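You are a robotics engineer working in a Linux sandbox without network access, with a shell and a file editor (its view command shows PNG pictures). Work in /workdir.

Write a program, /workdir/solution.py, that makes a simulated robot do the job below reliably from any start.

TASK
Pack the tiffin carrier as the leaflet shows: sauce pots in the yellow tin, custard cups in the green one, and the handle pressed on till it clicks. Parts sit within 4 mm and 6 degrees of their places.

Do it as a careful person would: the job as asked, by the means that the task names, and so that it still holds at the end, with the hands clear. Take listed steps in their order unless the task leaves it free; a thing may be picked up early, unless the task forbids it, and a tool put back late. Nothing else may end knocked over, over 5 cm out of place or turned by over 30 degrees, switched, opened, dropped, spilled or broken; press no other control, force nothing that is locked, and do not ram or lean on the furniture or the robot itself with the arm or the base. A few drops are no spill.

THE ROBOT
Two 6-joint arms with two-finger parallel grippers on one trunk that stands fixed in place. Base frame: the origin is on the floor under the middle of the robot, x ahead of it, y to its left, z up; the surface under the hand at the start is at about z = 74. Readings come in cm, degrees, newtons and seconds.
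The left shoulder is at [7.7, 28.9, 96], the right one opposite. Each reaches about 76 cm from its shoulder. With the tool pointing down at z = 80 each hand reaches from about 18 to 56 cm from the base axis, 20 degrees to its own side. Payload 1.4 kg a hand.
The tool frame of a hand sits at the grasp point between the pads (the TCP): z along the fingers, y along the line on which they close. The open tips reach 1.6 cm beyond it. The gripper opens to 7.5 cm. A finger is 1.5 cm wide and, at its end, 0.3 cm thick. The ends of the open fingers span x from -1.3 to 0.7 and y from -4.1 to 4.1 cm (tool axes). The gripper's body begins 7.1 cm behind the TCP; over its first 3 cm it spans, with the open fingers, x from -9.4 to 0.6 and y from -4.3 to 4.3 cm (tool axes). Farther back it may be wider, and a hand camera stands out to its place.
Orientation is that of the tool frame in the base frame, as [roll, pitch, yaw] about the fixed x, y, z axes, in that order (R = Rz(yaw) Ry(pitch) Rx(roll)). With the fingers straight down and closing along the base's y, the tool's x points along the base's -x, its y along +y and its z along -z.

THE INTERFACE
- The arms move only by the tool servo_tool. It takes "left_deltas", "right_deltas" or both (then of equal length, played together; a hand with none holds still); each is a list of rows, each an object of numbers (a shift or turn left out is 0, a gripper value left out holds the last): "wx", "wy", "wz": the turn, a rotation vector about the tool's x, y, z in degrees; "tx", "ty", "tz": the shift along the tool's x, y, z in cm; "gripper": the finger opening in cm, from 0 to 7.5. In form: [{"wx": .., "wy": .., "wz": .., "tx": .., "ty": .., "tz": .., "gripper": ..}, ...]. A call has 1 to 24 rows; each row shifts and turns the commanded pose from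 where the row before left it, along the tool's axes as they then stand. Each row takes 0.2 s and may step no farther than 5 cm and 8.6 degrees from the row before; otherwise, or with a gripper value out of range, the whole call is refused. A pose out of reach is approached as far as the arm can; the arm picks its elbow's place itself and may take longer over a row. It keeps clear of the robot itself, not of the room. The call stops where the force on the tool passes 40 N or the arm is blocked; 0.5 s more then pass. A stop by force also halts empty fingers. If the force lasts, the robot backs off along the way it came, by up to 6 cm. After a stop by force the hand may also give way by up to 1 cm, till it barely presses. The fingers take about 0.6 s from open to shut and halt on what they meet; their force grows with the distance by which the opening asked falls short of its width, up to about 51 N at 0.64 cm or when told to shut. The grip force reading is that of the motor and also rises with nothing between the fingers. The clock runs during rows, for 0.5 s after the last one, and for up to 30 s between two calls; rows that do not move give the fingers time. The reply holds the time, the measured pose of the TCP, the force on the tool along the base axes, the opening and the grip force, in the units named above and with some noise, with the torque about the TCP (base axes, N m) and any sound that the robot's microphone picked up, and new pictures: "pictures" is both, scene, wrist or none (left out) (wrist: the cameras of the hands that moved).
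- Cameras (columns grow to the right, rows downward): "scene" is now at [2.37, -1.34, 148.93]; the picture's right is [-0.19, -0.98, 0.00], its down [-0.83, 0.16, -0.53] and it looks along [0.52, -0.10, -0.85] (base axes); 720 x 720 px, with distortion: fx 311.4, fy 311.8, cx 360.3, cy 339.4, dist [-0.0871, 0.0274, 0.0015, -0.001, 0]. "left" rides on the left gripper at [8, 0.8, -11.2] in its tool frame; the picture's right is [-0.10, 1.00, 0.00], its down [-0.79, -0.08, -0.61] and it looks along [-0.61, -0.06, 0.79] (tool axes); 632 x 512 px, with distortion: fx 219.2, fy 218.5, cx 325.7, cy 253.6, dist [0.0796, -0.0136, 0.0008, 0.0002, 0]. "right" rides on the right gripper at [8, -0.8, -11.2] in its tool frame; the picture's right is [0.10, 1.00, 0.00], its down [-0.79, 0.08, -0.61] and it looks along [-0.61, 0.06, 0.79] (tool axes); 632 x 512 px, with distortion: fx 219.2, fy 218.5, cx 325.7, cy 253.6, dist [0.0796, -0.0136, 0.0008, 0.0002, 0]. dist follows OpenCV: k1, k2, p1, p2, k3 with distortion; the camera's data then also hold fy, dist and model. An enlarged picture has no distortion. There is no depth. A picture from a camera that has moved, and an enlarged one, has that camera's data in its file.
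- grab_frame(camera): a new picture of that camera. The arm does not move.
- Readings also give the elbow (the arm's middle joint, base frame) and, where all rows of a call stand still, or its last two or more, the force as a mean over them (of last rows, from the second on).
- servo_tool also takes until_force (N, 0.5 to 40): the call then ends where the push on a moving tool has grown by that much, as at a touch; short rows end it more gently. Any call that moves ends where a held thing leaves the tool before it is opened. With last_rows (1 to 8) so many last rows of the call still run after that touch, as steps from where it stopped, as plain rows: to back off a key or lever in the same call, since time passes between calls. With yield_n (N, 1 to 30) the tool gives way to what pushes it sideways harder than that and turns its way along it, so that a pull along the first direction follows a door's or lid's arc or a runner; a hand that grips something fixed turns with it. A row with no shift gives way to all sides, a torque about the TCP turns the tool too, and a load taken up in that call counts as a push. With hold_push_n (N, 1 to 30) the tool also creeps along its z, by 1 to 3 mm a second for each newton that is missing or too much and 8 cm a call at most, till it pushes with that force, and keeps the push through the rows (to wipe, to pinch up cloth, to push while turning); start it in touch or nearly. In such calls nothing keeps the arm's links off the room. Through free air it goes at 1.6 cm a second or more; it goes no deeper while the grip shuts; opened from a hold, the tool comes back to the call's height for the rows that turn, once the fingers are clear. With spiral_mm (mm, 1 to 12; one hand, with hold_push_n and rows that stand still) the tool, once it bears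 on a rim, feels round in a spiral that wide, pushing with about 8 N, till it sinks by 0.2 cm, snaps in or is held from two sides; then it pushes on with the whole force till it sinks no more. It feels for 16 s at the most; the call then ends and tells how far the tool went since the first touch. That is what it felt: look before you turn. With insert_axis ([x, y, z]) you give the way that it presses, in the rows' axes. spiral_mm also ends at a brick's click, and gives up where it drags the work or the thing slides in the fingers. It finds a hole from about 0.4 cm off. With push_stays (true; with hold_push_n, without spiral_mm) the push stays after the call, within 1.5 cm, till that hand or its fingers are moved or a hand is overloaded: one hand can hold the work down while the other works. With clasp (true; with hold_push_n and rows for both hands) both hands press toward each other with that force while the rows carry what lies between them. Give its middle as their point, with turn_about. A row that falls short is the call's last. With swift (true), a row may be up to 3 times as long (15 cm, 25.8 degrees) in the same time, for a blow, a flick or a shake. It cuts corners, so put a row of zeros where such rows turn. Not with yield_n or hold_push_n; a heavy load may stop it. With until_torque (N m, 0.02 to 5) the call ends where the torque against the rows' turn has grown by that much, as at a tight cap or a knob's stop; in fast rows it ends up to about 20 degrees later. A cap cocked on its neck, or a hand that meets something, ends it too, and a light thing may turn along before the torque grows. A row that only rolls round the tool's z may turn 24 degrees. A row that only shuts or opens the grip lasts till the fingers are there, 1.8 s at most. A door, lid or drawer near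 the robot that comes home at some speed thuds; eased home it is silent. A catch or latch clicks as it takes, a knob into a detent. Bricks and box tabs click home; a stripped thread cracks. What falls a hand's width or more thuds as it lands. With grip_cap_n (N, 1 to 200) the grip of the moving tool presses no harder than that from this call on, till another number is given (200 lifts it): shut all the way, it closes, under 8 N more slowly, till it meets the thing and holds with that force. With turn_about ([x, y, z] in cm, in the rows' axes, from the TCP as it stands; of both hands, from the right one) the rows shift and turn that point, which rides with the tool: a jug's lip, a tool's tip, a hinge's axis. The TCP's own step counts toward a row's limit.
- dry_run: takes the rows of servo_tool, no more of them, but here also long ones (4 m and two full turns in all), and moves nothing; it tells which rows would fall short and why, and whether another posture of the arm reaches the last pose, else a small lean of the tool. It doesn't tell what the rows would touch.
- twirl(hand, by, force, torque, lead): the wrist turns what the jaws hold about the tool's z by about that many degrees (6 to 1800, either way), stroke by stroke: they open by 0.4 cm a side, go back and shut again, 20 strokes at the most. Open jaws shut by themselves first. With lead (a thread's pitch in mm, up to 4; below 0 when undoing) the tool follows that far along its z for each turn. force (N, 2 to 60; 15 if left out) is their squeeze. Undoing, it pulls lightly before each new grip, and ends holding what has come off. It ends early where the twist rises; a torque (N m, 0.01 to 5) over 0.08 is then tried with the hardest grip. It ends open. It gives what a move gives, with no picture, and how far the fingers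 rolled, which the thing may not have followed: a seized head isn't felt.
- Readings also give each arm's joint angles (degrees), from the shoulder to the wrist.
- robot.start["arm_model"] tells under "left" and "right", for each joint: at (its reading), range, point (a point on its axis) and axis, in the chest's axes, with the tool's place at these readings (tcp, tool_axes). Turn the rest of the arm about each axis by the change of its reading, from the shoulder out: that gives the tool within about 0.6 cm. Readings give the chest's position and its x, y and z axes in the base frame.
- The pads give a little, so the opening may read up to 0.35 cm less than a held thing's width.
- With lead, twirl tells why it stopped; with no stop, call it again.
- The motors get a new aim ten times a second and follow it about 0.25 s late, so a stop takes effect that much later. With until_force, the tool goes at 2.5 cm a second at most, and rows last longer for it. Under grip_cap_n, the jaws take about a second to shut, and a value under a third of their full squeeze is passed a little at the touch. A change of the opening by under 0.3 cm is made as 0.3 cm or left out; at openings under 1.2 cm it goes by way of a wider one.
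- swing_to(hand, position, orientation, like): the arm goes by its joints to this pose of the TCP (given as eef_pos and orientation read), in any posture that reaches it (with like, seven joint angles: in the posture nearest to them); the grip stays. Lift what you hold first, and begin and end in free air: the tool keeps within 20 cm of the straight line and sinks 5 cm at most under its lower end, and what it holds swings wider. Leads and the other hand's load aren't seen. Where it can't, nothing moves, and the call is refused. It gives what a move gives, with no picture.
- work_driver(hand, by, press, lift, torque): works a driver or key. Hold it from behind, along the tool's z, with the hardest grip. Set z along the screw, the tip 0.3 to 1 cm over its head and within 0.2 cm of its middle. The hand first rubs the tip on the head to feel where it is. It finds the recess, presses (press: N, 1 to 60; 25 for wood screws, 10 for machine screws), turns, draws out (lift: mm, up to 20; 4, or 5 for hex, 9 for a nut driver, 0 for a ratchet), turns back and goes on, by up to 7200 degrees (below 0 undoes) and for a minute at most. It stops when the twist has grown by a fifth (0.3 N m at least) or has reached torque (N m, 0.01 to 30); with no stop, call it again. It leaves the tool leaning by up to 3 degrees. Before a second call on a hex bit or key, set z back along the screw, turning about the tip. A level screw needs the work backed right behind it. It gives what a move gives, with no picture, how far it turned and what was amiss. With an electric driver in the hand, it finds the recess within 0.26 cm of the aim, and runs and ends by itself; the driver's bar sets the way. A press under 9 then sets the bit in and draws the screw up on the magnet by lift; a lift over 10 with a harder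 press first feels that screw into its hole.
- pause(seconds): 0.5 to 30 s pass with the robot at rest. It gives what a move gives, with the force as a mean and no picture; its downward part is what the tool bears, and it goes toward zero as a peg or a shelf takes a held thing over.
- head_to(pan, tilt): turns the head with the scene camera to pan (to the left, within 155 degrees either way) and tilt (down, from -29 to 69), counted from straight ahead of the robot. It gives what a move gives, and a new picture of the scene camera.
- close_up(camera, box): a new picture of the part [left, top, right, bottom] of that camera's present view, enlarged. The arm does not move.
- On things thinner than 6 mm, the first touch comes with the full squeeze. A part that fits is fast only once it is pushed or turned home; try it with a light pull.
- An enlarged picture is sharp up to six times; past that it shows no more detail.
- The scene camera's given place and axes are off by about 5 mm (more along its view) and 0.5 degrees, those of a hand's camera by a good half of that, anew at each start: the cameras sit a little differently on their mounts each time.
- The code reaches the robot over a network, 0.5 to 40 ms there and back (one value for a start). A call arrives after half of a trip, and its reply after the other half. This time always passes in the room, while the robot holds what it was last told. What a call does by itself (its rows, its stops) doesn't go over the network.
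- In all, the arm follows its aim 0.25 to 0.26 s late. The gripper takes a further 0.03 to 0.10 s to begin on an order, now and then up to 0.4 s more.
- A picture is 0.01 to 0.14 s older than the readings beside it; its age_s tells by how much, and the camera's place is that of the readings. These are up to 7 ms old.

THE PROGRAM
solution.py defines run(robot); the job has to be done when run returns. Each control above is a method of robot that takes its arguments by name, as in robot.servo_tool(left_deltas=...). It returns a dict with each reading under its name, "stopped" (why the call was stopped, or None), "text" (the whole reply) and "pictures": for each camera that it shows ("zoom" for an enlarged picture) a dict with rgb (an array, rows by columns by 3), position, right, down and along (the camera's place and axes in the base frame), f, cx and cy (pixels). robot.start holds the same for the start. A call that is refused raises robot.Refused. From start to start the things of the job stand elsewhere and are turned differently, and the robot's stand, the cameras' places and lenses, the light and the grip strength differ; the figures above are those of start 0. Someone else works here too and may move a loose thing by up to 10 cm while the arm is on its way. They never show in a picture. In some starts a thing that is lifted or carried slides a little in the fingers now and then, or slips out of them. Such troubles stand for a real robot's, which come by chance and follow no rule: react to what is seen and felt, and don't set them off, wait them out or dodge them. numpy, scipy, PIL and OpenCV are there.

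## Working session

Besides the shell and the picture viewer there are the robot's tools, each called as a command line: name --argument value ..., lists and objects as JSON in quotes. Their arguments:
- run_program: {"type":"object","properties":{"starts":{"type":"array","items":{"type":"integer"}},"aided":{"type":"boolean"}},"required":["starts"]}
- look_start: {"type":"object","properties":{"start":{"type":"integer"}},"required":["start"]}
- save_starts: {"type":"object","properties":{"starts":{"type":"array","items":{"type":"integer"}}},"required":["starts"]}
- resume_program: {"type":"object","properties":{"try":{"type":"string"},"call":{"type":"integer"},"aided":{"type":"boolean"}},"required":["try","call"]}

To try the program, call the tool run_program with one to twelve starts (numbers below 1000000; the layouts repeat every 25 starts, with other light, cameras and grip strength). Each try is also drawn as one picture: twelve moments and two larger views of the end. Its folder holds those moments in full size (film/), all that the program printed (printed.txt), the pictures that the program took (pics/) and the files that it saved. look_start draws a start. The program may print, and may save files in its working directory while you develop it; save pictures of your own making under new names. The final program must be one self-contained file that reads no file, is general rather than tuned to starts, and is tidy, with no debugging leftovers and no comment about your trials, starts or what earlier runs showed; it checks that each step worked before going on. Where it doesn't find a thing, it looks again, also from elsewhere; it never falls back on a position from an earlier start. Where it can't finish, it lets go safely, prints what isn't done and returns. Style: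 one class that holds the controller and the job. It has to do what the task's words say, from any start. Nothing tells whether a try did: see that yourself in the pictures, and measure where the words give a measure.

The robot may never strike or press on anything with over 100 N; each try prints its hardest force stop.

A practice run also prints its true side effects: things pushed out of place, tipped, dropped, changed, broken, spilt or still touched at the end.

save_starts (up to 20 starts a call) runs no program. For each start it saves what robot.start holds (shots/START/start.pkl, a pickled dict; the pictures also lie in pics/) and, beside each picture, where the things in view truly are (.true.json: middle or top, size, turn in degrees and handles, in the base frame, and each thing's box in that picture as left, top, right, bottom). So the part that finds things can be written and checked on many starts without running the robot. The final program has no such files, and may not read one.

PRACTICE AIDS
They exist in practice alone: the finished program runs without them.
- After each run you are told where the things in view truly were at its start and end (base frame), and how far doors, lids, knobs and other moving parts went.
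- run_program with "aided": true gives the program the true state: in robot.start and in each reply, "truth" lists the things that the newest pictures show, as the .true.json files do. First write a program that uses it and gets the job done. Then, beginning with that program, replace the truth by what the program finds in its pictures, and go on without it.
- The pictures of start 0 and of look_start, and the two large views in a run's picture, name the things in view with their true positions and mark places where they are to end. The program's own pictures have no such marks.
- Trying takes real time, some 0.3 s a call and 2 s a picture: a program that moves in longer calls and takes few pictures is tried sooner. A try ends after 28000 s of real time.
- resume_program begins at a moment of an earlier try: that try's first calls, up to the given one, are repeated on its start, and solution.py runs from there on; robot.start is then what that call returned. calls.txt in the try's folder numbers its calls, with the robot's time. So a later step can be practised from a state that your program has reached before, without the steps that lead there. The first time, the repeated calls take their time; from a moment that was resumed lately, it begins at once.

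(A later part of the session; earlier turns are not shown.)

View /tmp/m.png

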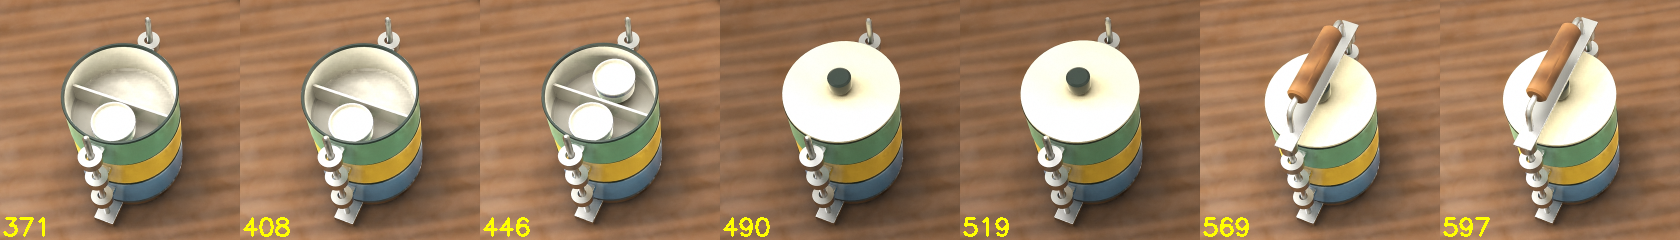

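```bash
cd /workdir && md5sum solution.py dev/solution_053.py && python3 -m py_compile solution.py && echo compiled && wc -l solution.py && grep -nE "open\(|truth|pickle|imwrite|\.save\(" solution.py | head
```

```text
5cab9ccbd3814b43e88d12060d30d601  solution.py
5cab9ccbd3814b43e88d12060d30d601  dev/solution_053.py
compiled
1859 solution.py
```

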